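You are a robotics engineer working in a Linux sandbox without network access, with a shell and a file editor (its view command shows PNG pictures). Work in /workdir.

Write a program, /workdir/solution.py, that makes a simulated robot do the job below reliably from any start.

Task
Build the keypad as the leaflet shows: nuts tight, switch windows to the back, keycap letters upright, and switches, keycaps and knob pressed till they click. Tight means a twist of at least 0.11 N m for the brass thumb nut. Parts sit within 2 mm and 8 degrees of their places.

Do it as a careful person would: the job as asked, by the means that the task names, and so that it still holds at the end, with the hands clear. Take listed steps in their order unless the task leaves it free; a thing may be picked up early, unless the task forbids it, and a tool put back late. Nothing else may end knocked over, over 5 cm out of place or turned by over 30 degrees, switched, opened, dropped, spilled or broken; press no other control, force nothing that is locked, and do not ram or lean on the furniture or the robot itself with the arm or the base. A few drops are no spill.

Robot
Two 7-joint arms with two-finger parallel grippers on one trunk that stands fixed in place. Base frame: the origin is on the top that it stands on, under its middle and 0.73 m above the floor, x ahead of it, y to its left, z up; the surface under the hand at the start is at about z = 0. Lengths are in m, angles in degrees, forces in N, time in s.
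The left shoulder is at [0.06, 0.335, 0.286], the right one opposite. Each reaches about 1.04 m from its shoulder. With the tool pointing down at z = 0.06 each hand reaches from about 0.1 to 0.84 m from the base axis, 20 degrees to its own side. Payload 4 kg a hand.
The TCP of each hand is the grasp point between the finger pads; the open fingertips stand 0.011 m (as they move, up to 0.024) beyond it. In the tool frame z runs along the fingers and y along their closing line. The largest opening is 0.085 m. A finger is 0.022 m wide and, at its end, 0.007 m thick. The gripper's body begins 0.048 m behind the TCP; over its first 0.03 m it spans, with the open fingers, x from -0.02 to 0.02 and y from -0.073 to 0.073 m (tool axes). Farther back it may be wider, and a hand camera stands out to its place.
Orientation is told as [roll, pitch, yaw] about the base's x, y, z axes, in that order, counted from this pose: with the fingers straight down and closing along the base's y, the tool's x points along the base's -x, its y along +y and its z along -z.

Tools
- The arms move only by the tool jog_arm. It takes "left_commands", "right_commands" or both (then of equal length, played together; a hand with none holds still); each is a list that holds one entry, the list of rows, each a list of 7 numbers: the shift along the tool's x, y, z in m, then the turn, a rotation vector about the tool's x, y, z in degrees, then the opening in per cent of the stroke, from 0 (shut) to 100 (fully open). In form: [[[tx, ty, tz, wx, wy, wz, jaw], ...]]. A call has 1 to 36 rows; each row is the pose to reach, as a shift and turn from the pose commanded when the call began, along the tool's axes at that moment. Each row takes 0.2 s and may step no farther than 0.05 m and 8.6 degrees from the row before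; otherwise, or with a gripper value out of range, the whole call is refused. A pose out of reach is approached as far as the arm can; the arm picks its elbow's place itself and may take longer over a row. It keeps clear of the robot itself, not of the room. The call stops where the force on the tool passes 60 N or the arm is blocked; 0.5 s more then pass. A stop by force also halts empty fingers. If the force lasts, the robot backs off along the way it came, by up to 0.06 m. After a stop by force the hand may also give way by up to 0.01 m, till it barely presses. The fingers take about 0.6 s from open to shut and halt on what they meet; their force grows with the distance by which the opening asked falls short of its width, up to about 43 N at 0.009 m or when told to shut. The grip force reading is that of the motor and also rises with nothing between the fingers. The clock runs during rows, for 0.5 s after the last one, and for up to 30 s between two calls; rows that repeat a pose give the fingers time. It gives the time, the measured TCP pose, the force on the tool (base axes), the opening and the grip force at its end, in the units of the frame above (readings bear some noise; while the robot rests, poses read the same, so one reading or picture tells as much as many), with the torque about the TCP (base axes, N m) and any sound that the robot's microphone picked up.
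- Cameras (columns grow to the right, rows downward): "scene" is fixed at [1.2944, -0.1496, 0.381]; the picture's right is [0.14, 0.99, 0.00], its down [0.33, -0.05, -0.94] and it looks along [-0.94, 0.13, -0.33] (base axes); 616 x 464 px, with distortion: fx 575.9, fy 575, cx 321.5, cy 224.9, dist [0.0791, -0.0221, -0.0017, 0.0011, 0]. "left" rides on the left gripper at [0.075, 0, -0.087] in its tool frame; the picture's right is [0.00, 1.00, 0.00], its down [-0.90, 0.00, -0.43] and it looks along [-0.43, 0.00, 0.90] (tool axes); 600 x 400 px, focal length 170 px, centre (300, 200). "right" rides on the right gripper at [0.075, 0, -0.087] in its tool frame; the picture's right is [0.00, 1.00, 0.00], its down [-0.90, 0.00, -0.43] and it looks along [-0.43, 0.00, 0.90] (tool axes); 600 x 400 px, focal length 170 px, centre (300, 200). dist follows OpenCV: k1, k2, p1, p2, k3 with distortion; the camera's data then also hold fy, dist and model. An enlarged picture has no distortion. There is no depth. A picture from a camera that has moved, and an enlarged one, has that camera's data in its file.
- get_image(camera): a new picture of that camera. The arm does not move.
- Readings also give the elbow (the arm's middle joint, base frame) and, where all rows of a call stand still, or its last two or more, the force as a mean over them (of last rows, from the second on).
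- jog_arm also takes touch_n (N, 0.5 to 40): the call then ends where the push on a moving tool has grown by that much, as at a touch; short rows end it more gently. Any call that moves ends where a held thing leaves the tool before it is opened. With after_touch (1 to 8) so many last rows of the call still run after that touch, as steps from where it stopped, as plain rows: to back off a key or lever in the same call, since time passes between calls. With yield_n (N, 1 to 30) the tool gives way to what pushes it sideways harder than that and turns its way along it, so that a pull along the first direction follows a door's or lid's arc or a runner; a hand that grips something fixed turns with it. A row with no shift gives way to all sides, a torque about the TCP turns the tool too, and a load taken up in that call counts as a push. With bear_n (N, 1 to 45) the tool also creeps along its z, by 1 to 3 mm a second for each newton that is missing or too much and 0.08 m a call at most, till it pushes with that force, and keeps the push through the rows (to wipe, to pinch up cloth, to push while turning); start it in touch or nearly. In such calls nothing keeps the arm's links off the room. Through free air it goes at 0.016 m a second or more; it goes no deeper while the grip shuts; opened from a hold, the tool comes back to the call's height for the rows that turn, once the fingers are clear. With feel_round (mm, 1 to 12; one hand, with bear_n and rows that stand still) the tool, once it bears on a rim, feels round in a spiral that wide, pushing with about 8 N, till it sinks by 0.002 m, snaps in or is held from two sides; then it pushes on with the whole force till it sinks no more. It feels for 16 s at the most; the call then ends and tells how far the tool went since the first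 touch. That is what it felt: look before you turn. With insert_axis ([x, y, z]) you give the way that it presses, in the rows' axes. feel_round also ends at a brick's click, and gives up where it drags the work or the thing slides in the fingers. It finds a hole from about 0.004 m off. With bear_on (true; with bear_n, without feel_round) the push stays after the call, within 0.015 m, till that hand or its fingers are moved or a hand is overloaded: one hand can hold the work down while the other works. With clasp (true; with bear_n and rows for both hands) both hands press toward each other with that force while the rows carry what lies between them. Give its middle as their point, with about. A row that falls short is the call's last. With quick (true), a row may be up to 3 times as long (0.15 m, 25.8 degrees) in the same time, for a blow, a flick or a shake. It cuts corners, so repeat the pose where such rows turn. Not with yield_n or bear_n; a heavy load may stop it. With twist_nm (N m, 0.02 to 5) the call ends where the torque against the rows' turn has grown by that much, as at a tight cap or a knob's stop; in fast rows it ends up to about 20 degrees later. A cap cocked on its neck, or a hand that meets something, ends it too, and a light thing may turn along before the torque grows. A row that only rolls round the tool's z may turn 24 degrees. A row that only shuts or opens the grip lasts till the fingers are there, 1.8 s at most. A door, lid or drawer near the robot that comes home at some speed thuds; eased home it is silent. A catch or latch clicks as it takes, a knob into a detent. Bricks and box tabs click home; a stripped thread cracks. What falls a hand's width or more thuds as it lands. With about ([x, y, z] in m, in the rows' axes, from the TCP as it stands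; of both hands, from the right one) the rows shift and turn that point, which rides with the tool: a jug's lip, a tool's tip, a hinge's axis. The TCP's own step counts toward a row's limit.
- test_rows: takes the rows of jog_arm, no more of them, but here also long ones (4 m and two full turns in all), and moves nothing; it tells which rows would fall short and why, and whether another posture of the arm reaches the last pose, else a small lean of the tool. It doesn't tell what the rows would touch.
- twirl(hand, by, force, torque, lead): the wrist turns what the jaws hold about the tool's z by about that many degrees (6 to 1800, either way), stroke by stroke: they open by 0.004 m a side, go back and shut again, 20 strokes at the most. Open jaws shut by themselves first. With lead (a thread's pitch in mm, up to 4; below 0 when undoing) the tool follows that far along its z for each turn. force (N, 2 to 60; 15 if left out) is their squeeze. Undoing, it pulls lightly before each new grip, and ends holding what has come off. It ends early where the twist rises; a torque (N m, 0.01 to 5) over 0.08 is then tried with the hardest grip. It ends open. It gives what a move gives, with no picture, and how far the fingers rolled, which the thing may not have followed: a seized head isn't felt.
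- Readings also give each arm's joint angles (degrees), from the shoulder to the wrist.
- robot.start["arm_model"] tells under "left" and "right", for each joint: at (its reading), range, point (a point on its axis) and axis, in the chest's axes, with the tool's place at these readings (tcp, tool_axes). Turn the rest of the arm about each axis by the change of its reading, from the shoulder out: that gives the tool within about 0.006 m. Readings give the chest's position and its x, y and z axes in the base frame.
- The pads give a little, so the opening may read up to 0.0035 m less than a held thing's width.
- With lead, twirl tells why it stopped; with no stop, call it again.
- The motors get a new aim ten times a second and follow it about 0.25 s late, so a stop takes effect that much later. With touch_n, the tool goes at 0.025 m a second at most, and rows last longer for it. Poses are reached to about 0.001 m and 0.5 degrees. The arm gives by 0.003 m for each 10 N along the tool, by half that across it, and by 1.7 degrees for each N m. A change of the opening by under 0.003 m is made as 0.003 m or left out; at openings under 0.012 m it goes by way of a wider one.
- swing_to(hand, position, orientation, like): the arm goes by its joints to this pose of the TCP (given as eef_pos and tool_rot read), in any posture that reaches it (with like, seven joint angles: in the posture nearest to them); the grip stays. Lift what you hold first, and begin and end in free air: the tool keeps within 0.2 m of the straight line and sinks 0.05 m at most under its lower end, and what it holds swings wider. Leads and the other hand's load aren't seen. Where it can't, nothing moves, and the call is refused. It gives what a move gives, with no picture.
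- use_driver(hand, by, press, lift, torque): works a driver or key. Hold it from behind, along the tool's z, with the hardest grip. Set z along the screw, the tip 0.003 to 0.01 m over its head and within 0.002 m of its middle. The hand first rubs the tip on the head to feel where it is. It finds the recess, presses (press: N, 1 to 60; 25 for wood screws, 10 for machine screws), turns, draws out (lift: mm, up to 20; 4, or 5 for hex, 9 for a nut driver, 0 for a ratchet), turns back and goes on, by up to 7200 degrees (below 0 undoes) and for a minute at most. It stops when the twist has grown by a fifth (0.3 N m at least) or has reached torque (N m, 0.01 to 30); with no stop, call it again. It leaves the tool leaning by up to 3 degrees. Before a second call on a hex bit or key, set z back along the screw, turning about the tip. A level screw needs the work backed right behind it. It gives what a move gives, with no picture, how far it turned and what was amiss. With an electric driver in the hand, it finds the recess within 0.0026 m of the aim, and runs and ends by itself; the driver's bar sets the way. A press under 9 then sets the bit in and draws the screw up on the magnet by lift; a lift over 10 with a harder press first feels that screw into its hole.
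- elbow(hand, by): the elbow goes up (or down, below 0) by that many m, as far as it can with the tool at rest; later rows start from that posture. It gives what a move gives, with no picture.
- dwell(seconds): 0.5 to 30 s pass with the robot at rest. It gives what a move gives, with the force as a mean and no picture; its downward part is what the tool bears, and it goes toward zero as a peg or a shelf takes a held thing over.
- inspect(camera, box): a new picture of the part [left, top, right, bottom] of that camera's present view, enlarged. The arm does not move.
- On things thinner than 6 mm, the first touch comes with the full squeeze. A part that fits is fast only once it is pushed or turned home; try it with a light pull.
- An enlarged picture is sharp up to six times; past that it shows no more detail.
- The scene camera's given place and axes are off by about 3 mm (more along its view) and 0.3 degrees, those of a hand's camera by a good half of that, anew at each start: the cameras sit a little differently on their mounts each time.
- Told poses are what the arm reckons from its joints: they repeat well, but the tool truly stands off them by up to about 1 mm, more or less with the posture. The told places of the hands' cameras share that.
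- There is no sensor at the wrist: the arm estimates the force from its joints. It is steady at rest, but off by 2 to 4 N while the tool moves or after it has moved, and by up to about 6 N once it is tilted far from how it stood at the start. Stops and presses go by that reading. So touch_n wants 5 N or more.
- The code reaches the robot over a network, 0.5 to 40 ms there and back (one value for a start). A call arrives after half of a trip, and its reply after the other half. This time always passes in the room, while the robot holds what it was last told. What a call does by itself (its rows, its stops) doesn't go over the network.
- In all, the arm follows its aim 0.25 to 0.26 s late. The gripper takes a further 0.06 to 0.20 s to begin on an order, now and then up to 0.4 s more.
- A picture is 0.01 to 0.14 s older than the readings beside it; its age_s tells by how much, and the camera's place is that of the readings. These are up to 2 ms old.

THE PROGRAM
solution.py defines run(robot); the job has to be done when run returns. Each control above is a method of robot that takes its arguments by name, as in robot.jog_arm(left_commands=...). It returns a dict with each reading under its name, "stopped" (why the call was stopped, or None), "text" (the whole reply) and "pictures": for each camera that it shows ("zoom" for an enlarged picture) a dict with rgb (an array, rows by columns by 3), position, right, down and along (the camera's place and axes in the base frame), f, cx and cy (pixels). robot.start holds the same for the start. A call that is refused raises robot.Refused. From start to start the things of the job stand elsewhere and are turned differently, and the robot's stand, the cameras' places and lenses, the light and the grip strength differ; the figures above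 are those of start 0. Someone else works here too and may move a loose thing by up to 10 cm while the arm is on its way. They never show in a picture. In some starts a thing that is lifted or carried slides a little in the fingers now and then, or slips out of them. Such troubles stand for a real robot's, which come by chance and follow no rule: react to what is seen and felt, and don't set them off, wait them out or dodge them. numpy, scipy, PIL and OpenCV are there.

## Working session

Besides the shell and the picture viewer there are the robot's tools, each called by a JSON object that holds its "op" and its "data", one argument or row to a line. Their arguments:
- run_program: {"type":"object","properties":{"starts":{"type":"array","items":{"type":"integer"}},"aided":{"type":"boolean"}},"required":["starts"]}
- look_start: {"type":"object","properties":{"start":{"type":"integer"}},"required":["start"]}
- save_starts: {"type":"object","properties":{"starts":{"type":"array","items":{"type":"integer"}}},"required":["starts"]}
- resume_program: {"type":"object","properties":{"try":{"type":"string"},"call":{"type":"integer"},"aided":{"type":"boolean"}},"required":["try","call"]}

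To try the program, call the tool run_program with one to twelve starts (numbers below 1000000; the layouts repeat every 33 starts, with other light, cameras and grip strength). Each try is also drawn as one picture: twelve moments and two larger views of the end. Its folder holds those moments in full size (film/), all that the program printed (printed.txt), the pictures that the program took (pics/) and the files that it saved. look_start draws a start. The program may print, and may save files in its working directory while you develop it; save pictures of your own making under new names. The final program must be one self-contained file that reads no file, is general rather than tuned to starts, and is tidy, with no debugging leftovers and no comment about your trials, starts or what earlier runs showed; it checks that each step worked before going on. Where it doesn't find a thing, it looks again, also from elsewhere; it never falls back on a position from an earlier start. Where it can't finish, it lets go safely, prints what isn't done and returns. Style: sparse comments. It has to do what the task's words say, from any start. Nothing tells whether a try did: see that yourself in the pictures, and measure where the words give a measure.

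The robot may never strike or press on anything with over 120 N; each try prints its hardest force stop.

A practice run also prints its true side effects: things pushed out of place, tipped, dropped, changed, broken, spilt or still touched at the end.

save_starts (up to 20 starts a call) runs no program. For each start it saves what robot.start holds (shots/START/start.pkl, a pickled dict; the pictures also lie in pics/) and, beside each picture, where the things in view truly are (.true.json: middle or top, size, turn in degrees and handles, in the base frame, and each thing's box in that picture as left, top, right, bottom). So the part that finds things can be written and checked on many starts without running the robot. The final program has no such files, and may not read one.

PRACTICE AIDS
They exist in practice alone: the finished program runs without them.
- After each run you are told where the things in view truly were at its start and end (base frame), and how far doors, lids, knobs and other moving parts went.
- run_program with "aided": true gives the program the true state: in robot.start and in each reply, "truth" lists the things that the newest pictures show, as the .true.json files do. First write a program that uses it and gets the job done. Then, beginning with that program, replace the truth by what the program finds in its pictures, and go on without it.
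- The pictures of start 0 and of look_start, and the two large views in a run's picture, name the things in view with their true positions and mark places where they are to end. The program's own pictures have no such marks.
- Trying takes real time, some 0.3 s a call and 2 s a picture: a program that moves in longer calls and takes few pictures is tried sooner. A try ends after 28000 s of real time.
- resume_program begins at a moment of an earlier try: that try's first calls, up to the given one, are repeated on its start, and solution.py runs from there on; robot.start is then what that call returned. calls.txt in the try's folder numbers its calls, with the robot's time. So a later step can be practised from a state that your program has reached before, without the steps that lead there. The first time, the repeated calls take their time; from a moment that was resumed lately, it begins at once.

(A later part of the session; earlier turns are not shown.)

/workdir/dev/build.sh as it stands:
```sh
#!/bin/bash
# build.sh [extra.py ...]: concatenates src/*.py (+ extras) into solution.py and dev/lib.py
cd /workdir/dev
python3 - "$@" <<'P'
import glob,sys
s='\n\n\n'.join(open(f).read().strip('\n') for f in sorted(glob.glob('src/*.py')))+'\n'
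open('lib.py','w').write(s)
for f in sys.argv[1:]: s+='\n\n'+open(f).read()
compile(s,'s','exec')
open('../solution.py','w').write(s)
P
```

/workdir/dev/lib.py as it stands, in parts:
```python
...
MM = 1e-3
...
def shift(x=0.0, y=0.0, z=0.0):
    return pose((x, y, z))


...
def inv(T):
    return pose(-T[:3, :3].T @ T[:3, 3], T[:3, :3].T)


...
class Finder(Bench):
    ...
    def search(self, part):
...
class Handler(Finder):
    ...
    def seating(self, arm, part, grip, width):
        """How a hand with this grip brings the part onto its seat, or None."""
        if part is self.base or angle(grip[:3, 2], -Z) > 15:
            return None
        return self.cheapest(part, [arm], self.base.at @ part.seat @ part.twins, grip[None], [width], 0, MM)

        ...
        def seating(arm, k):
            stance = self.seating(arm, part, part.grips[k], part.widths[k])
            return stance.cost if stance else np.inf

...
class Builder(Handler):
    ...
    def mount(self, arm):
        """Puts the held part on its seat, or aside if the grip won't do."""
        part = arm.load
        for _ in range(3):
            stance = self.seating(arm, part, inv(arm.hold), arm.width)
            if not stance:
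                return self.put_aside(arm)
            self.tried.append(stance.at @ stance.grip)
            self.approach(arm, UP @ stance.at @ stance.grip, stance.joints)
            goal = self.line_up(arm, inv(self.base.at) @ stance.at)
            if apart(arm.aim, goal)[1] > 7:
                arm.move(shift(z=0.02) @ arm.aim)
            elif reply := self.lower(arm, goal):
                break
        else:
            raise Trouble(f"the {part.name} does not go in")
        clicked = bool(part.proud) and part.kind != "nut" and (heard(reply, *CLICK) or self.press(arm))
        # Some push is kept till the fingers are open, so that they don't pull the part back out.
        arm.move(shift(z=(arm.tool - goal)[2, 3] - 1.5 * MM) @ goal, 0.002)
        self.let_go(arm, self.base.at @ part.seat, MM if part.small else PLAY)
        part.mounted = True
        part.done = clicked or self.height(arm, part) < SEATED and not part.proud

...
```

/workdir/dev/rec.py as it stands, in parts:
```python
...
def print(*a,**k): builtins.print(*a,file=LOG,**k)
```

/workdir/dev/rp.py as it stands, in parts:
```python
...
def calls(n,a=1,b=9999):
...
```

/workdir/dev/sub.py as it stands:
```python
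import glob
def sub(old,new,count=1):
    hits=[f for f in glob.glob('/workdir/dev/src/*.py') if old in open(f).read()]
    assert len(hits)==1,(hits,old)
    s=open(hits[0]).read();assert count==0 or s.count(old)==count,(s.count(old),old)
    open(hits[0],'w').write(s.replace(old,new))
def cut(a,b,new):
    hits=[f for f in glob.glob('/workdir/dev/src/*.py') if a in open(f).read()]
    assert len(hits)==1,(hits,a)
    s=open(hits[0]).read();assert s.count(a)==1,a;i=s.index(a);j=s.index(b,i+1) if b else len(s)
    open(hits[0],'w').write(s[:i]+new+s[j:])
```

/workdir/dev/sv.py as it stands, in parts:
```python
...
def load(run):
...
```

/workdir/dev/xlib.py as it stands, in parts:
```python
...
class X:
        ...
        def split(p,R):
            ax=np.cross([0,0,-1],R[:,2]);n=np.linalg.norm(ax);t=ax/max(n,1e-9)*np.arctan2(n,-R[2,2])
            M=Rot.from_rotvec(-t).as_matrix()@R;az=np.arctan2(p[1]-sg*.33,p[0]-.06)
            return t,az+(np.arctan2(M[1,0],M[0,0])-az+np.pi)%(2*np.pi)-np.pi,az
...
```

```bash
cd /workdir/runs; python3 - <<'E'
for r in ('036','037'):
  L=[l.split() for l in open(r+'_start205/calls.txt')]
  s='';t0=0
  for i,l in enumerate(L[:362]):
    d=float(l[1])-t0;t0=float(l[1])
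    if i<60: continue
    if i%60==0: s+='\n%s: '%(l[0])
    c={'jog_arm':'','swing_to':'S','inspect':'.','twirl':'T'}.get(l[3],'?')
    s+=c if c in('.',) else '%s%d '%(c,round(d*10))
  print(s.replace(' 7 ...','|'))
  break
E
cd /workdir/dev; python3 - <<'E'
from rp import *
import re,collections
C=collections.Counter()
for d in sorted(glob.glob('/workdir/runs/03[0-57]_*')):
    try: st,log,*_=pickle.load(open(d+'/rec.pkl','rb'))
    except Exception: continue
    for i,(n,k,r) in enumerate(log,1):
        if not isinstance(r,str) and r.get('stopped') and n!='twirl' and 'touch_n' not in k or not isinstance(r,str) and re.search('60 N|blocked|overload',r['text']):
            print(d[-12:],i,n,str(r['stopped'])[:150])
E
```

```text
61:|S37 S20|38 S14|28 11 19|S21 11 7 ..15 7 ..11|30 7 11 19 7 ..S27|37 S32 S37|26 14 17 7 
121: ...S26|29 12 19 S15|30 S15|25 12 17|S42|30 11 19 S13|26 S13|26 11 17|S25 8 ...
181: 29 11 19 S23|39 S23|26 13 17|S18|29 11 20 S29 S28 8 ...41 S28 S33 15 ...26 11 18|S42|29 11 19 S16 7 .
241: ..30 S14|26 13 18|S44|30 11 19 S14|25 S12 8 ...26 13 17|S42 8 ...30 11 19 S17|29 S15|
301: 26 13 17 8 ...S17|29 12 19 S34|39 S32|26 13 17|S77 11 7 ..16 7 ..17|29 7 13 19 8 ..S22 S14 7 .S17 7 
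361: .18 
/030_start46 182 swing_to stopped (left hand): the held thing left the tool; the commanded pose is now the measured one
/030_start46 581 swing_to stopped (left hand): the held thing left the tool; the commanded pose is now the measured one
/030_start46 665 swing_to stopped (left hand): the held thing left the tool; the commanded pose is now the measured one
/030_start50 70 swing_to stopped (right hand): the held thing left the tool; the commanded pose is now the measured one
/030_start50 119 jog_arm stopped in row 3 (left hand): the held thing left the tool; the commanded pose is now the measured one
/030_start50 677 swing_to stopped (left hand): the held thing left the tool; the commanded pose is now the measured one
/030_start62 556 swing_to stopped (left hand): the held thing left the tool; the commanded pose is now the measured one
/030_start62 568 swing_to stopped (left hand): the held thing left the tool; the commanded pose is now the measured one
/030_start62 745 swing_to stopped (right hand): the held thing left the tool; the commanded pose is now the measured one
/031_start49 497 swing_to stopped (right hand): the held thing left the tool; the commanded pose is now the measured one
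/031_start49 593 swing_to stopped (right hand): the held thing left the tool; the commanded pose is now the measured one
/031_start49 747 jog_arm stopped in row 2 (left hand): the held thing left the tool; the commanded pose is now the measured one
/031_start65 597 jog_arm stopped in row 4 (left hand): the held thing left the tool; the commanded pose is now the measured one
/031_start90 150 jog_arm stopped in row 3 (right hand): the held thing left the tool; the commanded pose is now the measured one
/031_start95 189 jog_arm stopped in row 4 (left hand): the held thing left the tool; the commanded pose is now the measured one
/031_start95 206 jog_arm stopped in row 2 (right hand): the held thing left the tool; the commanded pose is now the measured one
/031_start95 239 swing_to stopped (left hand): the held thing left the tool; the commanded pose is now the measured one
/031_start95 261 jog_arm stopped in row 3 (left hand): the held thing left the tool; the commanded pose is now the measured one
/031_start95 283 jog_arm stopped in row 3 (left hand): the held thing left the tool; the commanded pose is now the measured one
/031_start95 299 jog_arm stopped in row 1 (left hand): the force on the tool passed its limit at 60 N (the readings are from after the stop); the commanded pose is now the mea
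/031_start95 300 jog_arm None
/031_start95 301 swing_to None
/031_start95 302 jog_arm None
/031_start95 304 swing_to None
/031_start95 305 jog_arm None
/031_start95 309 swing_to None
/031_start95 310 jog_arm None
/031_start95 312 swing_to None
/031_start95 313 jog_arm None
/031_start95 315 jog_arm None
/031_start95 316 swing_to None
/031_start95 317 jog_arm None
/031_start95 321 jog_arm None
/031_start95 322 jog_arm None
/031_start95 323 jog_arm None
/031_start95 324 jog_arm None
/031_start95 328 swing_to None
/031_start95 329 jog_arm None
/031_start95 330 jog_arm None
/031_start95 333 jog_arm None
/031_start95 334 jog_arm None
/031_start95 337 jog_arm None
/031_start95 338 jog_arm None
/031_start95 342 jog_arm stopped in row 10 (left hand): the force on the tool changed by as much as was asked; the commanded pose now lies on the row's line, as far along as t
/031_start95 343 jog_arm None
/031_start95 344 jog_arm None
/031_start95 345 jog_arm None
/031_start95 346 jog_arm None
/031_start95 347 jog_arm None
/031_start95 348 jog_arm None
/031_start95 351 jog_arm None
/031_start95 352 swing_to None
/031_start95 353 jog_arm None
/031_start95 355 jog_arm None
/031_start95 356 jog_arm None
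/031_start95 357 jog_arm None
/031_start95 359 jog_arm None
/031_start95 360 jog_arm None
/031_start95 361 jog_arm None
/031_start95 362 jog_arm None
/031_start95 364 swing_to None
/031_start95 365 jog_arm None
/031_start95 368 jog_arm None
/031_start95 369 jog_arm None
/031_start95 371 jog_arm None
/031_start95 372 jog_arm None
/031_start95 373 jog_arm None
/031_start95 374 jog_arm None
/031_start95 375 jog_arm None
/031_start95 378 jog_arm None
/031_start95 379 swing_to None
/031_start95 380 jog_arm None
/031_start95 381 jog_arm None
/031_start95 382 swing_to None
/031_start95 383 jog_arm None
/031_start95 386 jog_arm None
/031_start95 387 jog_arm None
/031_start95 388 jog_arm None
/031_start95 389 jog_arm None
/031_start95 392 jog_arm None
/031_start95 393 jog_arm None
/031_start95 394 jog_arm None
/031_start95 397 jog_arm None
/031_start95 398 jog_arm None
/031_start95 399 jog_arm None
/031_start95 402 jog_arm None
/031_start95 403 jog_arm None
/031_start95 404 jog_arm None
/031_start95 407 jog_arm None
/031_start95 408 jog_arm None
/031_start95 409 jog_arm None
/031_start95 412 jog_arm None
/031_start95 413 jog_arm None
/031_start95 414 jog_arm None
/031_start95 417 jog_arm None
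/031_start95 418 jog_arm None
/031_start95 419 jog_arm None
/031_start95 422 jog_arm None
/031_start95 423 twirl None
/031_start95 424 jog_arm None
/031_start95 425 jog_arm None
/031_start95 428 jog_arm None
/031_start95 429 twirl the twist at the wrist rose to the torque asked for
/031_start95 430 jog_arm None
/031_start95 431 jog_arm None
/031_start95 434 jog_arm None
/031_start95 435 jog_arm None
/031_start95 436 jog_arm None
/031_start95 439 swing_to None
/031_start95 440 jog_arm None
/031_start95 441 swing_to None
/031_start95 442 swing_to None
/031_start95 443 swing_to None
/031_start95 444 jog_arm None
/031_start95 446 swing_to None
/031_start95 447 jog_arm None
/031_start95 449 jog_arm None
/031_start95 450 swing_to None
/031_start95 451 jog_arm None
/031_start95 453 jog_arm None
/031_start95 454 jog_arm None
/031_start95 455 jog_arm None
/031_start95 456 jog_arm None
/031_start95 458 swing_to None
/031_start95 459 jog_arm None
/031_start95 462 jog_arm None
/031_start95 463 jog_arm None
/031_start95 465 jog_arm None
/031_start95 466 jog_arm None
/031_start95 467 jog_arm None
/031_start95 468 jog_arm None
/031_start95 469 jog_arm None
/031_start95 470 jog_arm None
/031_start95 471 jog_arm None
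/031_start95 472 jog_arm None
/031_start95 473 jog_arm None
/031_start95 474 jog_arm None
/031_start95 477 jog_arm None
/031_start95 478 jog_arm None
/031_start95 480 jog_arm None
/031_start95 481 swing_to None
/031_start95 482 jog_arm None
/031_start95 484 jog_arm None
/031_start95 485 jog_arm None
/031_start95 486 jog_arm None
/031_start95 487 swing_to None
/031_start95 488 jog_arm None
/031_start95 490 jog_arm None
/031_start95 491 swing_to None
/031_start95 492 jog_arm None
/031_start95 494 jog_arm None
/031_start95 495 jog_arm None
/031_start95 496 jog_arm None
/031_start95 497 jog_arm None
/031_start95 499 swing_to stopped (right hand): the held thing left the tool; the commanded pose is now the measured one
/031_start95 500 swing_to None
/031_start95 501 jog_arm None
/031_start95 503 swing_to None
/031_start95 504 jog_arm None
/031_start95 506 swing_to None
/031_start95 507 jog_arm None
/031_start95 509 swing_to None
/031_start95 510 jog_arm None
/031_start95 512 swing_to None
/031_start95 513 jog_arm None
/031_start95 515 jog_arm None
/031_start95 516 swing_to None
/031_start95 517 jog_arm None
/031_start95 519 jog_arm None
/031_start95 520 jog_arm None
/031_start95 521 jog_arm None
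/031_start95 522 jog_arm None
/031_start95 524 swing_to None
/031_start95 525 jog_arm None
/031_start95 527 jog_arm None
/031_start95 528 jog_arm None
/031_start95 529 jog_arm None
/031_start95 530 swing_to None
/031_start95 531 swing_to None
/031_start95 532 jog_arm None
/031_start95 534 jog_arm None
/031_start95 535 swing_to None
/031_start95 536 swing_to None
/031_start95 537 jog_arm None
/031_start95 539 jog_arm None
/031_start95 540 jog_arm None
/031_start95 541 jog_arm None
/031_start95 542 jog_arm None
/031_start95 544 swing_to None
/031_start95 545 jog_arm None
/031_start95 547 jog_arm None
/031_start95 548 jog_arm None
/031_start95 549 jog_arm None
/031_start95 550 swing_to None
/031_start95 551 jog_arm None
/031_start95 553 jog_arm None
/031_start95 554 swing_to None
/031_start95 555 swing_to None
/031_start95 556 swing_to None
/031_start95 557 jog_arm None
/031_start95 559 jog_arm None
/031_start95 560 jog_arm None
/031_start95 561 jog_arm None
/031_start95 562 jog_arm None
/031_start95 564 swing_to None
/031_start95 565 swing_to None
/031_start95 566 jog_arm None
/031_start95 568 jog_arm None
/031_start95 569 jog_arm None
/031_start95 570 jog_arm None
/031_start95 571 swing_to None
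/031_start95 572 jog_arm None
/031_start95 574 jog_arm None
/031_start95 575 swing_to None
/031_start95 576 jog_arm None
/031_start95 578 jog_arm None
/031_start95 579 jog_arm None
/031_start95 580 jog_arm None
/031_start95 581 jog_arm None
/031_start95 583 swing_to None
/031_start95 584 jog_arm None
/031_start95 587 jog_arm None
/031_start95 588 jog_arm None
/031_start95 590 jog_arm None
/031_start95 591 jog_arm None
/031_start95 592 jog_arm None
/031_start95 593 jog_arm None
/031_start95 594 jog_arm None
/031_start95 595 jog_arm None
/031_start95 596 jog_arm None
/031_start95 597 jog_arm None
/031_start95 598 jog_arm None
/031_start95 599 jog_arm None
/031_start95 602 jog_arm None
/031_start95 603 jog_arm None
/031_start95 605 jog_arm None
/031_start95 606 jog_arm None
/031_start95 607 jog_arm None
/031_start95 608 jog_arm None
/031_start95 609 jog_arm None
/031_start95 610 jog_arm None
/031_start95 611 jog_arm None
/031_start95 612 jog_arm None
/031_start95 613 jog_arm None
/031_start95 616 jog_arm None
/031_start95 617 swing_to None
/031_start95 618 jog_arm None
/031_start95 619 jog_arm None
/031_start95 620 swing_to None
/031_start95 621 jog_arm None
/031_start95 624 jog_arm None
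/031_start95 625 jog_arm None
/031_start95 626 jog_arm None
/031_start95 627 jog_arm None
/031_start95 630 jog_arm None
/031_start95 631 jog_arm None
/031_start95 632 jog_arm None
/031_start95 635 jog_arm None
/031_start95 636 jog_arm None
/031_start95 637 jog_arm None
/031_start95 640 jog_arm None
/031_start95 641 jog_arm None
/031_start95 642 jog_arm None
/031_start95 645 jog_arm None
/031_start95 646 jog_arm None
/031_start95 647 jog_arm None
/031_start95 650 jog_arm None
/031_start95 651 jog_arm None
/031_start95 652 jog_arm None
/031_start95 655 jog_arm None
/031_start95 656 jog_arm None
/031_start95 657 jog_arm None
/031_start95 660 jog_arm None
/031_start95 661 twirl the twist at the wrist rose to the torque asked for
/031_start95 662 jog_arm None
/031_start95 663 jog_arm None
/031_start95 666 jog_arm None
/031_start95 667 jog_arm None
/031_start95 668 jog_arm None
/031_start95 671 swing_to None
/031_start95 672 jog_arm None
/031_start95 673 jog_arm None
/031_start95 674 swing_to None
/031_start95 675 swing_to None
/031_start95 676 jog_arm None
/031_start95 678 jog_arm None
/031_start95 679 jog_arm None
/031_start95 680 jog_arm None
/031_start95 682 jog_arm None
/031_start95 683 jog_arm None
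/031_start95 684 jog_arm None
/031_start95 685 jog_arm None
/031_start95 687 swing_to None
/031_start95 688 swing_to None
/031_start95 689 jog_arm None
/031_start95 691 jog_arm None
/031_start95 692 jog_arm None
/031_start95 693 jog_arm None
/031_start95 694 swing_to None
/031_start95 695 jog_arm None
/031_start95 697 jog_arm None
/031_start95 698 swing_to None
/031_start95 699 swing_to None
/031_start95 700 jog_arm None
/031_start95 702 jog_arm None
/031_start95 703 jog_arm None
/031_start95 704 jog_arm None
/031_start95 705 jog_arm None
/031_start95 707 swing_to None
/031_start95 708 jog_arm None
/031_start95 711 jog_arm None
/031_start95 712 jog_arm None
/031_start95 714 jog_arm None
/031_start95 715 jog_arm None
/031_start95 716 jog_arm None
/031_start95 717 jog_arm None
/031_start95 718 jog_arm None
/031_start95 719 jog_arm None
/031_start95 720 jog_arm None
/031_start95 721 jog_arm None
/031_start95 722 jog_arm None
/031_start95 723 swing_to None
/031_start95 724 swing_to None
/031_start95 725 jog_arm None
/031_start95 727 jog_arm None
/031_start95 728 jog_arm None
/031_start95 729 jog_arm None
/031_start95 730 jog_arm None
/031_start95 732 swing_to None
/031_start95 733 jog_arm None
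/031_start95 736 jog_arm None
/031_start95 737 jog_arm None
/031_start95 739 jog_arm None
/031_start95 740 jog_arm None
/031_start95 741 jog_arm None
/031_start95 742 jog_arm None
/031_start95 743 jog_arm None
/031_start95 744 jog_arm None
/031_start95 745 jog_arm None
/031_start95 746 jog_arm None
/031_start95 747 jog_arm None
/031_start95 748 jog_arm None
/031_start95 749 swing_to None
/031_start95 750 swing_to None
/031_start95 751 swing_to None
/031_start95 752 jog_arm None
/031_start95 754 swing_to None
/031_start95 755 jog_arm None
/031_start95 756 swing_to None
/031_start95 757 jog_arm None
/031_start95 758 jog_arm None
/031_start95 761 jog_arm None
/031_start95 762 jog_arm None
/031_start95 765 jog_arm None
/031_start95 766 jog_arm None
/031_start95 769 jog_arm None
/031_start95 772 jog_arm None
/031_start95 773 jog_arm None
/031_start95 776 jog_arm None
/031_start95 777 jog_arm None
/031_start95 780 swing_to None
/031_start95 781 jog_arm None
/031_start95 782 swing_to None
/031_start95 783 jog_arm None
/031_start95 784 jog_arm None
/031_start95 787 jog_arm None
/031_start95 788 jog_arm None
/031_start95 791 jog_arm None
/031_start95 794 jog_arm None
/031_start95 795 jog_arm None
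/031_start95 798 swing_to None
/031_start95 799 jog_arm None
/031_start95 801 swing_to None
/031_start95 802 jog_arm None
/031_start95 804 jog_arm None
/031_start95 805 swing_to None
/031_start95 806 swing_to None
/031_start95 807 jog_arm None
/031_start95 809 jog_arm None
/031_start95 810 jog_arm None
/031_start95 811 jog_arm None
/031_start95 812 jog_arm None
/031_start95 814 swing_to None
/031_start95 815 jog_arm None
/031_start95 817 jog_arm None
/031_start95 818 jog_arm None
/031_start95 819 jog_arm None
/031_start95 820 swing_to None
/031_start95 821 jog_arm None
/031_start95 823 jog_arm None
/031_start95 824 swing_to None
/031_start95 825 swing_to None
/031_start95 826 jog_arm None
/031_start95 828 jog_arm None
/031_start95 829 jog_arm None
/031_start95 830 jog_arm None
/031_start95 831 jog_arm None
/031_start95 833 swing_to None
/031_start95 835 jog_arm None
/031_start95 836 jog_arm None
/031_start95 837 jog_arm None
/031_start95 838 jog_arm None
/031_start95 839 jog_arm None
/031_start95 840 jog_arm stopped in row 5 (right hand): the arm was blocked (upper arm on something outside); the commanded pose is now the measured one
< truncated lines 412-431 >
... None
/031_start95 866 jog_arm None
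/031_start95 868 jog_arm None
/031_start95 869 jog_arm None
/031_start95 870 jog_arm None
/031_start95 871 swing_to None
/031_start95 872 swing_to None
/031_start95 873 jog_arm None
/031_start95 875 jog_arm None
/031_start95 876 swing_to None
/031_start95 877 swing_to None
/031_start95 878 jog_arm None
/031_start95 880 jog_arm None
/031_start95 881 jog_arm None
/031_start95 882 jog_arm None
/031_start95 883 jog_arm None
/031_start95 885 swing_to None
/031_start95 886 jog_arm None
/031_start95 888 jog_arm None
/031_start95 889 jog_arm None
/031_start95 890 jog_arm None
/031_start95 891 swing_to None
/031_start95 892 jog_arm None
/031_start95 894 jog_arm None
/031_start95 895 swing_to None
/031_start95 896 jog_arm None
/031_start95 898 jog_arm None
/031_start95 899 jog_arm None
/031_start95 900 jog_arm None
/031_start95 901 jog_arm None
/031_start95 903 swing_to None
/031_start95 904 jog_arm None
/031_start95 907 jog_arm None
/031_start95 908 jog_arm None
/031_start95 910 jog_arm None
/031_start95 911 jog_arm None
/031_start95 912 jog_arm None
/031_start95 913 jog_arm None
/031_start95 914 jog_arm None
/031_start95 915 jog_arm None
/031_start95 916 jog_arm None
/031_start95 917 jog_arm None
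/031_start95 918 jog_arm None
/031_start95 919 jog_arm None
/031_start95 920 swing_to None
/031_start95 921 jog_arm None
/031_start95 923 jog_arm None
/031_start95 924 swing_to None
/031_start95 925 swing_to None
/031_start95 926 jog_arm None
/031_start95 928 jog_arm None
/031_start95 929 jog_arm None
/031_start95 930 jog_arm None
/031_start95 931 jog_arm None
/031_start95 933 swing_to None
/031_start95 934 jog_arm None
/031_start95 937 jog_arm None
/031_start95 938 jog_arm None
/031_start95 940 jog_arm None
/031_start95 941 jog_arm None
/031_start95 942 jog_arm None
/031_start95 943 jog_arm None
/031_start95 944 jog_arm None
/031_start95 945 jog_arm None
/031_start95 946 jog_arm None
/031_start95 947 jog_arm None
/031_start95 948 swing_to None
/031_start95 949 swing_to None
/031_start95 950 jog_arm None
/031_start95 952 swing_to None
/031_start95 953 jog_arm None
/031_start95 955 jog_arm None
/031_start95 956 swing_to None
/031_start95 957 jog_arm None
/031_start95 959 jog_arm None
/031_start95 960 jog_arm None
/031_start95 961 jog_arm None
/031_start95 962 jog_arm None
/031_start95 965 jog_arm None
/031_start95 966 jog_arm None
/031_start95 967 jog_arm None
/031_start95 968 jog_arm None
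/031_start95 969 swing_to None
/031_start95 970 jog_arm None
/031_start95 972 jog_arm None
/031_start95 973 jog_arm None
/031_start95 974 jog_arm None
/031_start95 975 swing_to None
/031_start95 976 jog_arm None
/031_start95 978 jog_arm None
/031_start95 979 swing_to None
/031_start95 980 jog_arm None
/031_start95 982 jog_arm None
/031_start95 983 jog_arm None
/031_start95 984 jog_arm None
/031_start95 985 jog_arm None
/031_start95 987 swing_to None
/031_start95 988 jog_arm None
/031_start95 991 jog_arm None
/031_start95 992 jog_arm None
/031_start95 994 jog_arm None
/031_start95 995 jog_arm None
/031_start95 996 jog_arm None
/031_start95 997 jog_arm None
/031_start95 998 jog_arm None
/031_start95 999 jog_arm None
/031_start95 1000 jog_arm None
/031_start95 1001 swing_to None
/031_start95 1002 jog_arm None
/031_start95 1004 jog_arm None
/031_start95 1005 swing_to None
/031_start95 1006 jog_arm None
/031_start95 1008 jog_arm None
/031_start95 1009 jog_arm None
/031_start95 1010 jog_arm None
/031_start95 1011 jog_arm None
/031_start95 1013 swing_to stopped (right hand): the held thing left the tool; the commanded pose is now the measured one
/031_start95 1014 swing_to None
/031_start95 1015 jog_arm None
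/031_start95 1017 swing_to None
/031_start95 1018 jog_arm None
/031_start95 1020 jog_arm None
/031_start95 1021 swing_to None
/031_start95 1022 jog_arm None
/031_start95 1024 jog_arm None
/031_start95 1025 jog_arm None
/031_start95 1026 jog_arm None
/031_start95 1027 jog_arm None
/031_start95 1029 swing_to None
/031_start95 1030 swing_to None
/031_start95 1031 jog_arm None
/031_start95 1033 jog_arm None
/031_start95 1034 jog_arm None
/031_start95 1035 jog_arm None
/031_start95 1036 swing_to None
/031_start95 1037 swing_to None
/031_start95 1038 jog_arm None
/031_start95 1040 jog_arm None
/031_start95 1041 swing_to None
/031_start95 1042 swing_to None
/031_start95 1043 jog_arm None
/031_start95 1045 jog_arm None
/031_start95 1046 jog_arm None
/031_start95 1047 jog_arm None
/031_start95 1048 jog_arm None
/031_start95 1050 swing_to None
/031_start95 1051 jog_arm None
/031_start95 1054 jog_arm None
/031_start95 1055 jog_arm None
/031_start95 1057 jog_arm None
/031_start95 1058 jog_arm None
/031_start95 1059 jog_arm None
/031_start95 1060 jog_arm None
/031_start95 1061 jog_arm None
/031_start95 1062 jog_arm None
/031_start95 1063 jog_arm None
/031_start95 1064 jog_arm None
/031_start95 1065 swing_to None
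/031_start95 1066 swing_to None
/031_start95 1067 jog_arm None
/031_start95 1069 jog_arm None
/031_start95 1070 jog_arm None
/031_start95 1071 jog_arm None
/031_start95 1072 jog_arm None
/031_start95 1074 swing_to None
/031_start95 1075 jog_arm None
/031_start95 1077 jog_arm None
/031_start95 1078 jog_arm None
/031_start95 1079 jog_arm None
/031_start95 1080 swing_to None
/031_start95 1081 jog_arm None
/031_start95 1083 jog_arm None
/031_start95 1084 swing_to None
/031_start95 1085 jog_arm None
/031_start95 1087 jog_arm None
/031_start95 1088 jog_arm None
/031_start95 1089 jog_arm None
/031_start95 1090 jog_arm None
/031_start95 1092 swing_to None
/031_start95 1093 jog_arm None
/031_start95 1095 jog_arm None
/031_start95 1096 jog_arm None
/031_start95 1097 jog_arm None
/031_start95 1098 swing_to None
/031_start95 1099 jog_arm None
/031_start95 1101 jog_arm None
/031_start95 1102 swing_to None
/031_start95 1103 jog_arm None
/031_start95 1105 jog_arm None
/031_start95 1106 jog_arm None
/031_start95 1107 jog_arm None
/031_start95 1108 jog_arm None
/031_start95 1110 swing_to None
/031_start95 1111 jog_arm None
/031_start95 1114 jog_arm None
/031_start95 1115 jog_arm None
/031_start95 1117 jog_arm None
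/031_start95 1118 jog_arm None
/031_start95 1119 jog_arm None
/031_start95 1120 jog_arm None
/031_start95 1121 jog_arm None
/031_start95 1122 jog_arm None
/031_start95 1123 jog_arm None
/031_start95 1124 jog_arm None
/031_start95 1125 swing_to None
/031_start95 1126 swing_to None
/031_start95 1127 swing_to None
/031_start95 1128 jog_arm None
/031_start95 1130 jog_arm None
/031_start95 1131 jog_arm None
/031_start95 1132 jog_arm None
/031_start95 1133 jog_arm None
/031_start95 1135 swing_to None
/031_start95 1136 swing_to None
/031_start95 1137 jog_arm None
/031_start95 1139 jog_arm None
/031_start95 1140 jog_arm None
/031_start95 1141 jog_arm None
/031_start95 1142 swing_to None
/031_start95 1143 jog_arm None
/031_start95 1145 jog_arm None
/031_start95 1146 swing_to None
/031_start95 1147 swing_to None
/031_start95 1148 jog_arm None
/031_start95 1150 jog_arm None
/031_start95 1151 jog_arm None
/031_start95 1152 jog_arm None
/031_start95 1153 jog_arm None
/031_start95 1155 swing_to None
/031_start95 1156 jog_arm None
/031_start95 1159 jog_arm None
/031_start95 1160 jog_arm None
/031_start95 1162 jog_arm None
/031_start95 1163 jog_arm None
/031_start95 1164 jog_arm None
/031_start95 1165 jog_arm None
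/031_start95 1166 jog_arm None
/031_start95 1167 jog_arm None
/031_start95 1168 jog_arm None
/031_start95 1169 swing_to None
/031_start95 1170 swing_to None
/031_start95 1171 jog_arm None
/031_start95 1173 jog_arm None
/031_start95 1174 jog_arm None
/031_start95 1175 jog_arm None
/031_start95 1176 jog_arm None
/031_start95 1178 swing_to None
/031_start95 1179 jog_arm None
/031_start95 1182 jog_arm None
/031_start95 1183 jog_arm None
/031_start95 1185 jog_arm None
/031_start95 1186 jog_arm None
/031_start95 1187 jog_arm None
/031_start95 1188 jog_arm None
/031_start95 1189 jog_arm None
/031_start95 1190 jog_arm None
/031_start95 1191 jog_arm None
/031_start95 1192 swing_to None
/031_start95 1193 swing_to None
/031_start95 1194 jog_arm None
/031_start95 1196 jog_arm None
/031_start95 1197 jog_arm None
/031_start95 1198 jog_arm None
/031_start95 1199 jog_arm None
/031_start95 1201 swing_to None
/031_start95 1202 jog_arm None
/031_start95 1205 jog_arm None
/031_start95 1206 jog_arm None
/031_start95 1208 jog_arm None
/031_start95 1209 jog_arm None
/031_start95 1210 jog_arm None
/031_start95 1211 jog_arm None
/031_start95 1212 jog_arm None
/031_start95 1213 jog_arm None
/031_start95 1214 jog_arm None
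/031_start95 1215 swing_to None
/031_start95 1216 jog_arm None
/031_start95 1218 jog_arm None
/031_start95 1219 swing_to None
/031_start95 1220 jog_arm None
/031_start95 1222 jog_arm None
/031_start95 1223 jog_arm None
/031_start95 1224 jog_arm None
/031_start95 1225 jog_arm None
/031_start95 1227 swing_to None
/031_start95 1228 swing_to None
/031_start95 1229 jog_arm None
/031_start95 1232 jog_arm None
/031_start95 1233 jog_arm None
/031_start95 1235 jog_arm None
/031_start95 1236 jog_arm None
/031_start95 1237 jog_arm None
/031_start95 1238 jog_arm None
/031_start95 1239 jog_arm None
/031_start95 1240 jog_arm None
/031_start95 1241 jog_arm None
/031_start95 1242 jog_arm None
/031_start95 1243 jog_arm None
/031_start95 1244 jog_arm None
/031_start95 1247 jog_arm None
/031_start95 1248 jog_arm None
/031_start95 1250 jog_arm None
/031_start95 1251 jog_arm None
/031_start95 1252 jog_arm None
/031_start95 1253 jog_arm None
/031_start95 1254 jog_arm None
/031_start95 1255 jog_arm None
/031_start95 1256 jog_arm None
/031_start95 1257 jog_arm None
/031_start95 1258 jog_arm None
/031_start95 1259 jog_arm None
/031_start95 1260 jog_arm None
/031_start95 1261 jog_arm None
/031_start95 1262 swing_to None
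/031_start95 1263 swing_to None
032_start101 224 jog_arm stopped in row 3 (left hand): the held thing left the tool; the commanded pose is now the measured one
032_start101 558 swing_to stopped (left hand): the held thing left the tool; the commanded pose is now the measured one
032_start106 254 jog_arm stopped in row 6 (right hand): the held thing left the tool; the commanded pose is now the measured one
032_start117 621 swing_to stopped (left hand): the held thing left the tool; the commanded pose is now the measured one
032_start117 683 swing_to stopped (left hand): the held thing left the tool; the commanded pose is now the measured one
032_start119 188 swing_to stopped (right hand): the held thing left the tool; the commanded pose is now the measured one
032_start119 199 jog_arm stopped in row 5 (left hand): the held thing left the tool; the commanded pose is now the measured one
032_start119 237 jog_arm stopped in row 6 (right hand): the held thing left the tool; the commanded pose is now the measured one
032_start119 501 jog_arm stopped in row 6 (left hand): the held thing left the tool; the commanded pose is now the measured one
032_start119 695 jog_arm stopped in row 5 (right hand): the held thing left the tool; the commanded pose is now the measured one
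032_start119 829 swing_to stopped (right hand): the held thing left the tool; the commanded pose is now the measured one
032_start122 77 swing_to stopped (right hand): the held thing left the tool; the commanded pose is now the measured one
033_start102 148 swing_to stopped (right hand): the held thing left the tool; the commanded pose is now the measured one
033_start121 111 swing_to stopped (left hand): the held thing left the tool; the commanded pose is now the measured one
033_start121 414 swing_to stopped (right hand): the held thing left the tool; the commanded pose is now the measured one
033_start121 687 swing_to stopped (right hand): the held thing left the tool; the commanded pose is now the measured one
034_start135 657 swing_to stopped (right hand): the held thing left the tool; the commanded pose is now the measured one
034_start136 1077 swing_to stopped (left hand): the held thing left the tool; the commanded pose is now the measured one
034_start141 152 swing_to stopped (left hand): the held thing left the tool; the commanded pose is now the measured one
034_start141 798 swing_to stopped (right hand): the held thing left the tool; the commanded pose is now the measured one
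034_start141 816 swing_to stopped (left hand): the held thing left the tool; the commanded pose is now the measured one
034_start158 779 swing_to stopped (left hand): the held thing left the tool; the commanded pose is now the measured one
s/035_start0 660 jog_arm stopped in row 6 (right hand): the held thing left the tool; the commanded pose is now the measured one
s/035_start0 902 swing_to stopped (right hand): the held thing left the tool; the commanded pose is now the measured one
/035_start12 825 swing_to stopped (right hand): the held thing left the tool; the commanded pose is now the measured one
/035_start12 944 swing_to stopped (right hand): the held thing left the tool; the commanded pose is now the measured one
s/035_start7 84 swing_to stopped (left hand): the held thing left the tool; the commanded pose is now the measured one
s/035_start7 146 swing_to stopped (right hand): the held thing left the tool; the commanded pose is now the measured one
s/035_start7 526 swing_to stopped (left hand): the held thing left the tool; the commanded pose is now the measured one
s/035_start7 822 jog_arm stopped in row 5 (right hand): the held thing left the tool; the commanded pose is now the measured one
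037_start204 151 swing_to stopped (left hand): the held thing left the tool; the commanded pose is now the measured one
037_start204 196 jog_arm stopped in row 3 (right hand): the held thing left the tool; the commanded pose is now the measured one
037_start204 926 swing_to stopped (right hand): the held thing left the tool; the commanded pose is now the measured one
037_start212 645 swing_to stopped (left hand): the held thing left the tool; the commanded pose is now the measured one
037_start212 667 swing_to stopped (left hand): the held thing left the tool; the commanded pose is now the measured one
037_start212 721 jog_arm stopped in row 6 (right hand): the held thing left the tool; the commanded pose is now the measured one
037_start213 389 swing_to stopped (right hand): the held thing left the tool; the commanded pose is now the measured one
037_start213 433 jog_arm stopped in row 4 (right hand): the held thing left the tool; the commanded pose is now the measured one
037_start215 167 swing_to stopped (left hand): the held thing left the tool; the commanded pose is now the measured one
037_start215 220 jog_arm stopped in row 5 (left hand): the held thing left the tool; the commanded pose is now the measured one
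037_start215 620 swing_to stopped (left hand): the held thing left the tool; the commanded pose is now the measured one
037_start215 807 swing_to stopped (right hand): the held thing left the tool; the commanded pose is now the measured one
```

```bash
cd /workdir/dev; cat > ../solution.py <<'E'
def run(robot):
    print([l for l in robot.start['text'].split('\n') if 'force' in l or not l.startswith(('left_','right_','chest'))])
E
```

```text
(no output)
```

{"op": "resume_program", "data": {
  "try": "036_start205",
  "call": 601
}}

```text
start 205: the program ran to its end; ended at 786 s after 0 calls; force stops 1, the hardest at 72 N; side effects: kp switch a is still touched; picture: runs/039_start205/film.png
truly, at the start (base frame, m): keypad base middle [0.492, -0.06, 0.016], turned 4.0 degrees; keypad circuit board middle [0.234, -0.148, 0.01], turned -21.0 degrees; switch plate middle [0.211, 0.034, 0.019], turned 26.0 degrees; brass thumb nut middle [0.333, -0.052, 0.006], turned 109.0 degrees; brass thumb nut middle [0.465, 0.002, 0.006], turned -146.0 degrees; yellow key switch middle [0.817, 0.132, 0.009], turned 92.0 degrees; red key switch middle [0.653, 0.14, 0.009], turned 153.0 degrees; green key switch middle [0.876, -0.071, 0.009], turned -168.0 degrees; blue key switch middle [0.403, 0.132, 0.009], turned -83.0 degrees; purple key switch middle [0.524, 0.049, 0.009], turned 115.0 degrees; yellow keycap middle [0.459, 0.088, 0.005], turned 97.0 degrees; red keycap middle [0.658, -0.173, 0.005], turned -162.0 degrees; green keycap middle [0.569, 0.033, 0.005], turned 79.0 degrees; blue keycap middle [0.639, 0.072, 0.019], turned -49.0 degrees; purple keycap middle [0.687, 0.058, 0.019], turned 49.0 degrees; volume knob middle [0.488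, -0.237, 0.008], turned 158.0 degrees
truly, at the end (base frame, m): keypad base middle [0.486, -0.063, 0.016], turned 1.0 degrees; keypad circuit board middle [0.486, -0.063, 0.024], turned 1.0 degrees; switch plate middle [0.487, -0.063, 0.018], turned 1.0 degrees; brass thumb nut middle [0.564, -0.054, 0.027], turned 139.0 degrees; brass thumb nut middle [0.408, -0.056, 0.027], turned -165.0 degrees; yellow key switch middle [0.817, 0.132, 0.009], turned 92.0 degrees; red key switch middle [0.653, 0.14, 0.009], turned 153.0 degrees; green key switch middle [0.47, -0.073, 0.022], turned 1.0 degrees; blue key switch middle [0.403, 0.132, 0.009], turned -83.0 degrees; purple key switch middle [0.524, 0.049, 0.009], turned 115.0 degrees; yellow keycap middle [0.459, 0.088, 0.005], turned 97.0 degrees; red keycap middle [0.658, -0.173, 0.005], turned -162.0 degrees; green keycap middle [0.569, 0.033, 0.005], turned 79.0 degrees; blue keycap middle [0.639, 0.072, 0.019], turned -49.0 degrees; purple keycap middle [0.687, 0.058, 0.019], turned 49.0 degrees; volume knob middle [0.488, -0.237, 0.008], turned 158.0 degrees
['clock: 786.2', 'left_contact_force: [0.3, -1.5, 0.2]', 'left_grasp_force: 33.2', 'right_contact_force: [-16.5, -9.5, 50.9]', 'right_grasp_force: 30.9', "right joints allow a turn about the tool's z of: [100.0, -350.0]", 'stops so far: 1, the hardest at 72 N']
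```

```bash
cd /workdir/dev; bash build.sh; cmp ../solution.py snap/36.py && echo restored
```

```text
restored
```

```bash
cd /workdir/dev; cat > ../solution.py <<'E'
def run(robot):
    print([l for l in robot.start['text'].split('\n') if 'force' in l or not l.startswith(('left_','right_','chest'))])
E
```

```text
(no output)
```

{"op": "resume_program", "data": {
  "try": "036_start205",
  "call": 586
}}

```text
start 205: the program ran to its end; ended at 771 s after 0 calls; force stops 1, the hardest at 72 N; side effects: kp plate is still touched; kp switch a is still touched; picture: runs/040_start205/film.png
truly, at the start (base frame, m): keypad base middle [0.492, -0.06, 0.016], turned 4.0 degrees; keypad circuit board middle [0.234, -0.148, 0.01], turned -21.0 degrees; switch plate middle [0.211, 0.034, 0.019], turned 26.0 degrees; brass thumb nut middle [0.333, -0.052, 0.006], turned 109.0 degrees; brass thumb nut middle [0.465, 0.002, 0.006], turned -146.0 degrees; yellow key switch middle [0.817, 0.132, 0.009], turned 92.0 degrees; red key switch middle [0.653, 0.14, 0.009], turned 153.0 degrees; green key switch middle [0.876, -0.071, 0.009], turned -168.0 degrees; blue key switch middle [0.403, 0.132, 0.009], turned -83.0 degrees; purple key switch middle [0.524, 0.049, 0.009], turned 115.0 degrees; yellow keycap middle [0.459, 0.088, 0.005], turned 97.0 degrees; red keycap middle [0.658, -0.173, 0.005], turned -162.0 degrees; green keycap middle [0.569, 0.033, 0.005], turned 79.0 degrees; blue keycap middle [0.639, 0.072, 0.019], turned -49.0 degrees; purple keycap middle [0.687, 0.058, 0.019], turned 49.0 degrees; volume knob middle [0.488, -0.237, 0.008], turned 158.0 degrees
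truly, at the end (base frame, m): keypad base middle [0.486, -0.063, 0.016], turned 1.0 degrees; keypad circuit board middle [0.486, -0.063, 0.024], turned 1.0 degrees; switch plate middle [0.486, -0.063, 0.018], turned 1.0 degrees; brass thumb nut middle [0.564, -0.054, 0.027], turned 139.0 degrees; brass thumb nut middle [0.408, -0.056, 0.027], turned -165.0 degrees; yellow key switch middle [0.817, 0.132, 0.009], turned 92.0 degrees; red key switch middle [0.653, 0.14, 0.009], turned 153.0 degrees; green key switch middle [0.47, -0.073, 0.022], turned 1.0 degrees; blue key switch middle [0.403, 0.132, 0.009], turned -83.0 degrees; purple key switch middle [0.524, 0.049, 0.009], turned 115.0 degrees; yellow keycap middle [0.459, 0.088, 0.005], turned 97.0 degrees; red keycap middle [0.658, -0.173, 0.005], turned -162.0 degrees; green keycap middle [0.569, 0.033, 0.005], turned 79.0 degrees; blue keycap middle [0.639, 0.072, 0.019], turned -49.0 degrees; purple keycap middle [0.687, 0.058, 0.019], turned 49.0 degrees; volume knob middle [0.488, -0.237, 0.008], turned 158.0 degrees
['clock: 770.9', 'left_contact_force: [0.4, -1.6, 0.2]', 'left_grasp_force: 33.2', 'right_contact_force: [-1.6, -0.6, 2.4]', 'right_grasp_force: 40.7', "right joints allow a turn about the tool's z of: [100.0, -350.0]", 'heard: snap', 'stops so far: 1, the hardest at 72 N', 'stopped in row 3 (right hand): the force on the tool passed its limit at 72 N (the readings are from after the stop); the commanded pose is now the measured one']
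```

```bash
cd /workdir/dev; bash build.sh; cmp ../solution.py snap/36.py && echo restored
```

```text
restored
```

```bash
cd /workdir/dev; cat > /tmp/e.py <<'E'
from sub import *
sub('''        part = arm.load
        for _ in range(3):
            stance = self.seating(arm, part, inv(arm.hold), arm.width)
''','''        part = arm.load
        harmless_fall = shift(z=0 if part.small else MM)
        for _ in range(3):
            stance = self.seating(arm, part, harmless_fall @ inv(arm.hold), arm.width)
''')
E
python3 - < /tmp/e.py; bash build.sh rec.py dbg.py case.py e.py; cp ../solution.py snap/41.py; grep -c harmless_fall ../solution.py
```

```text
2
```

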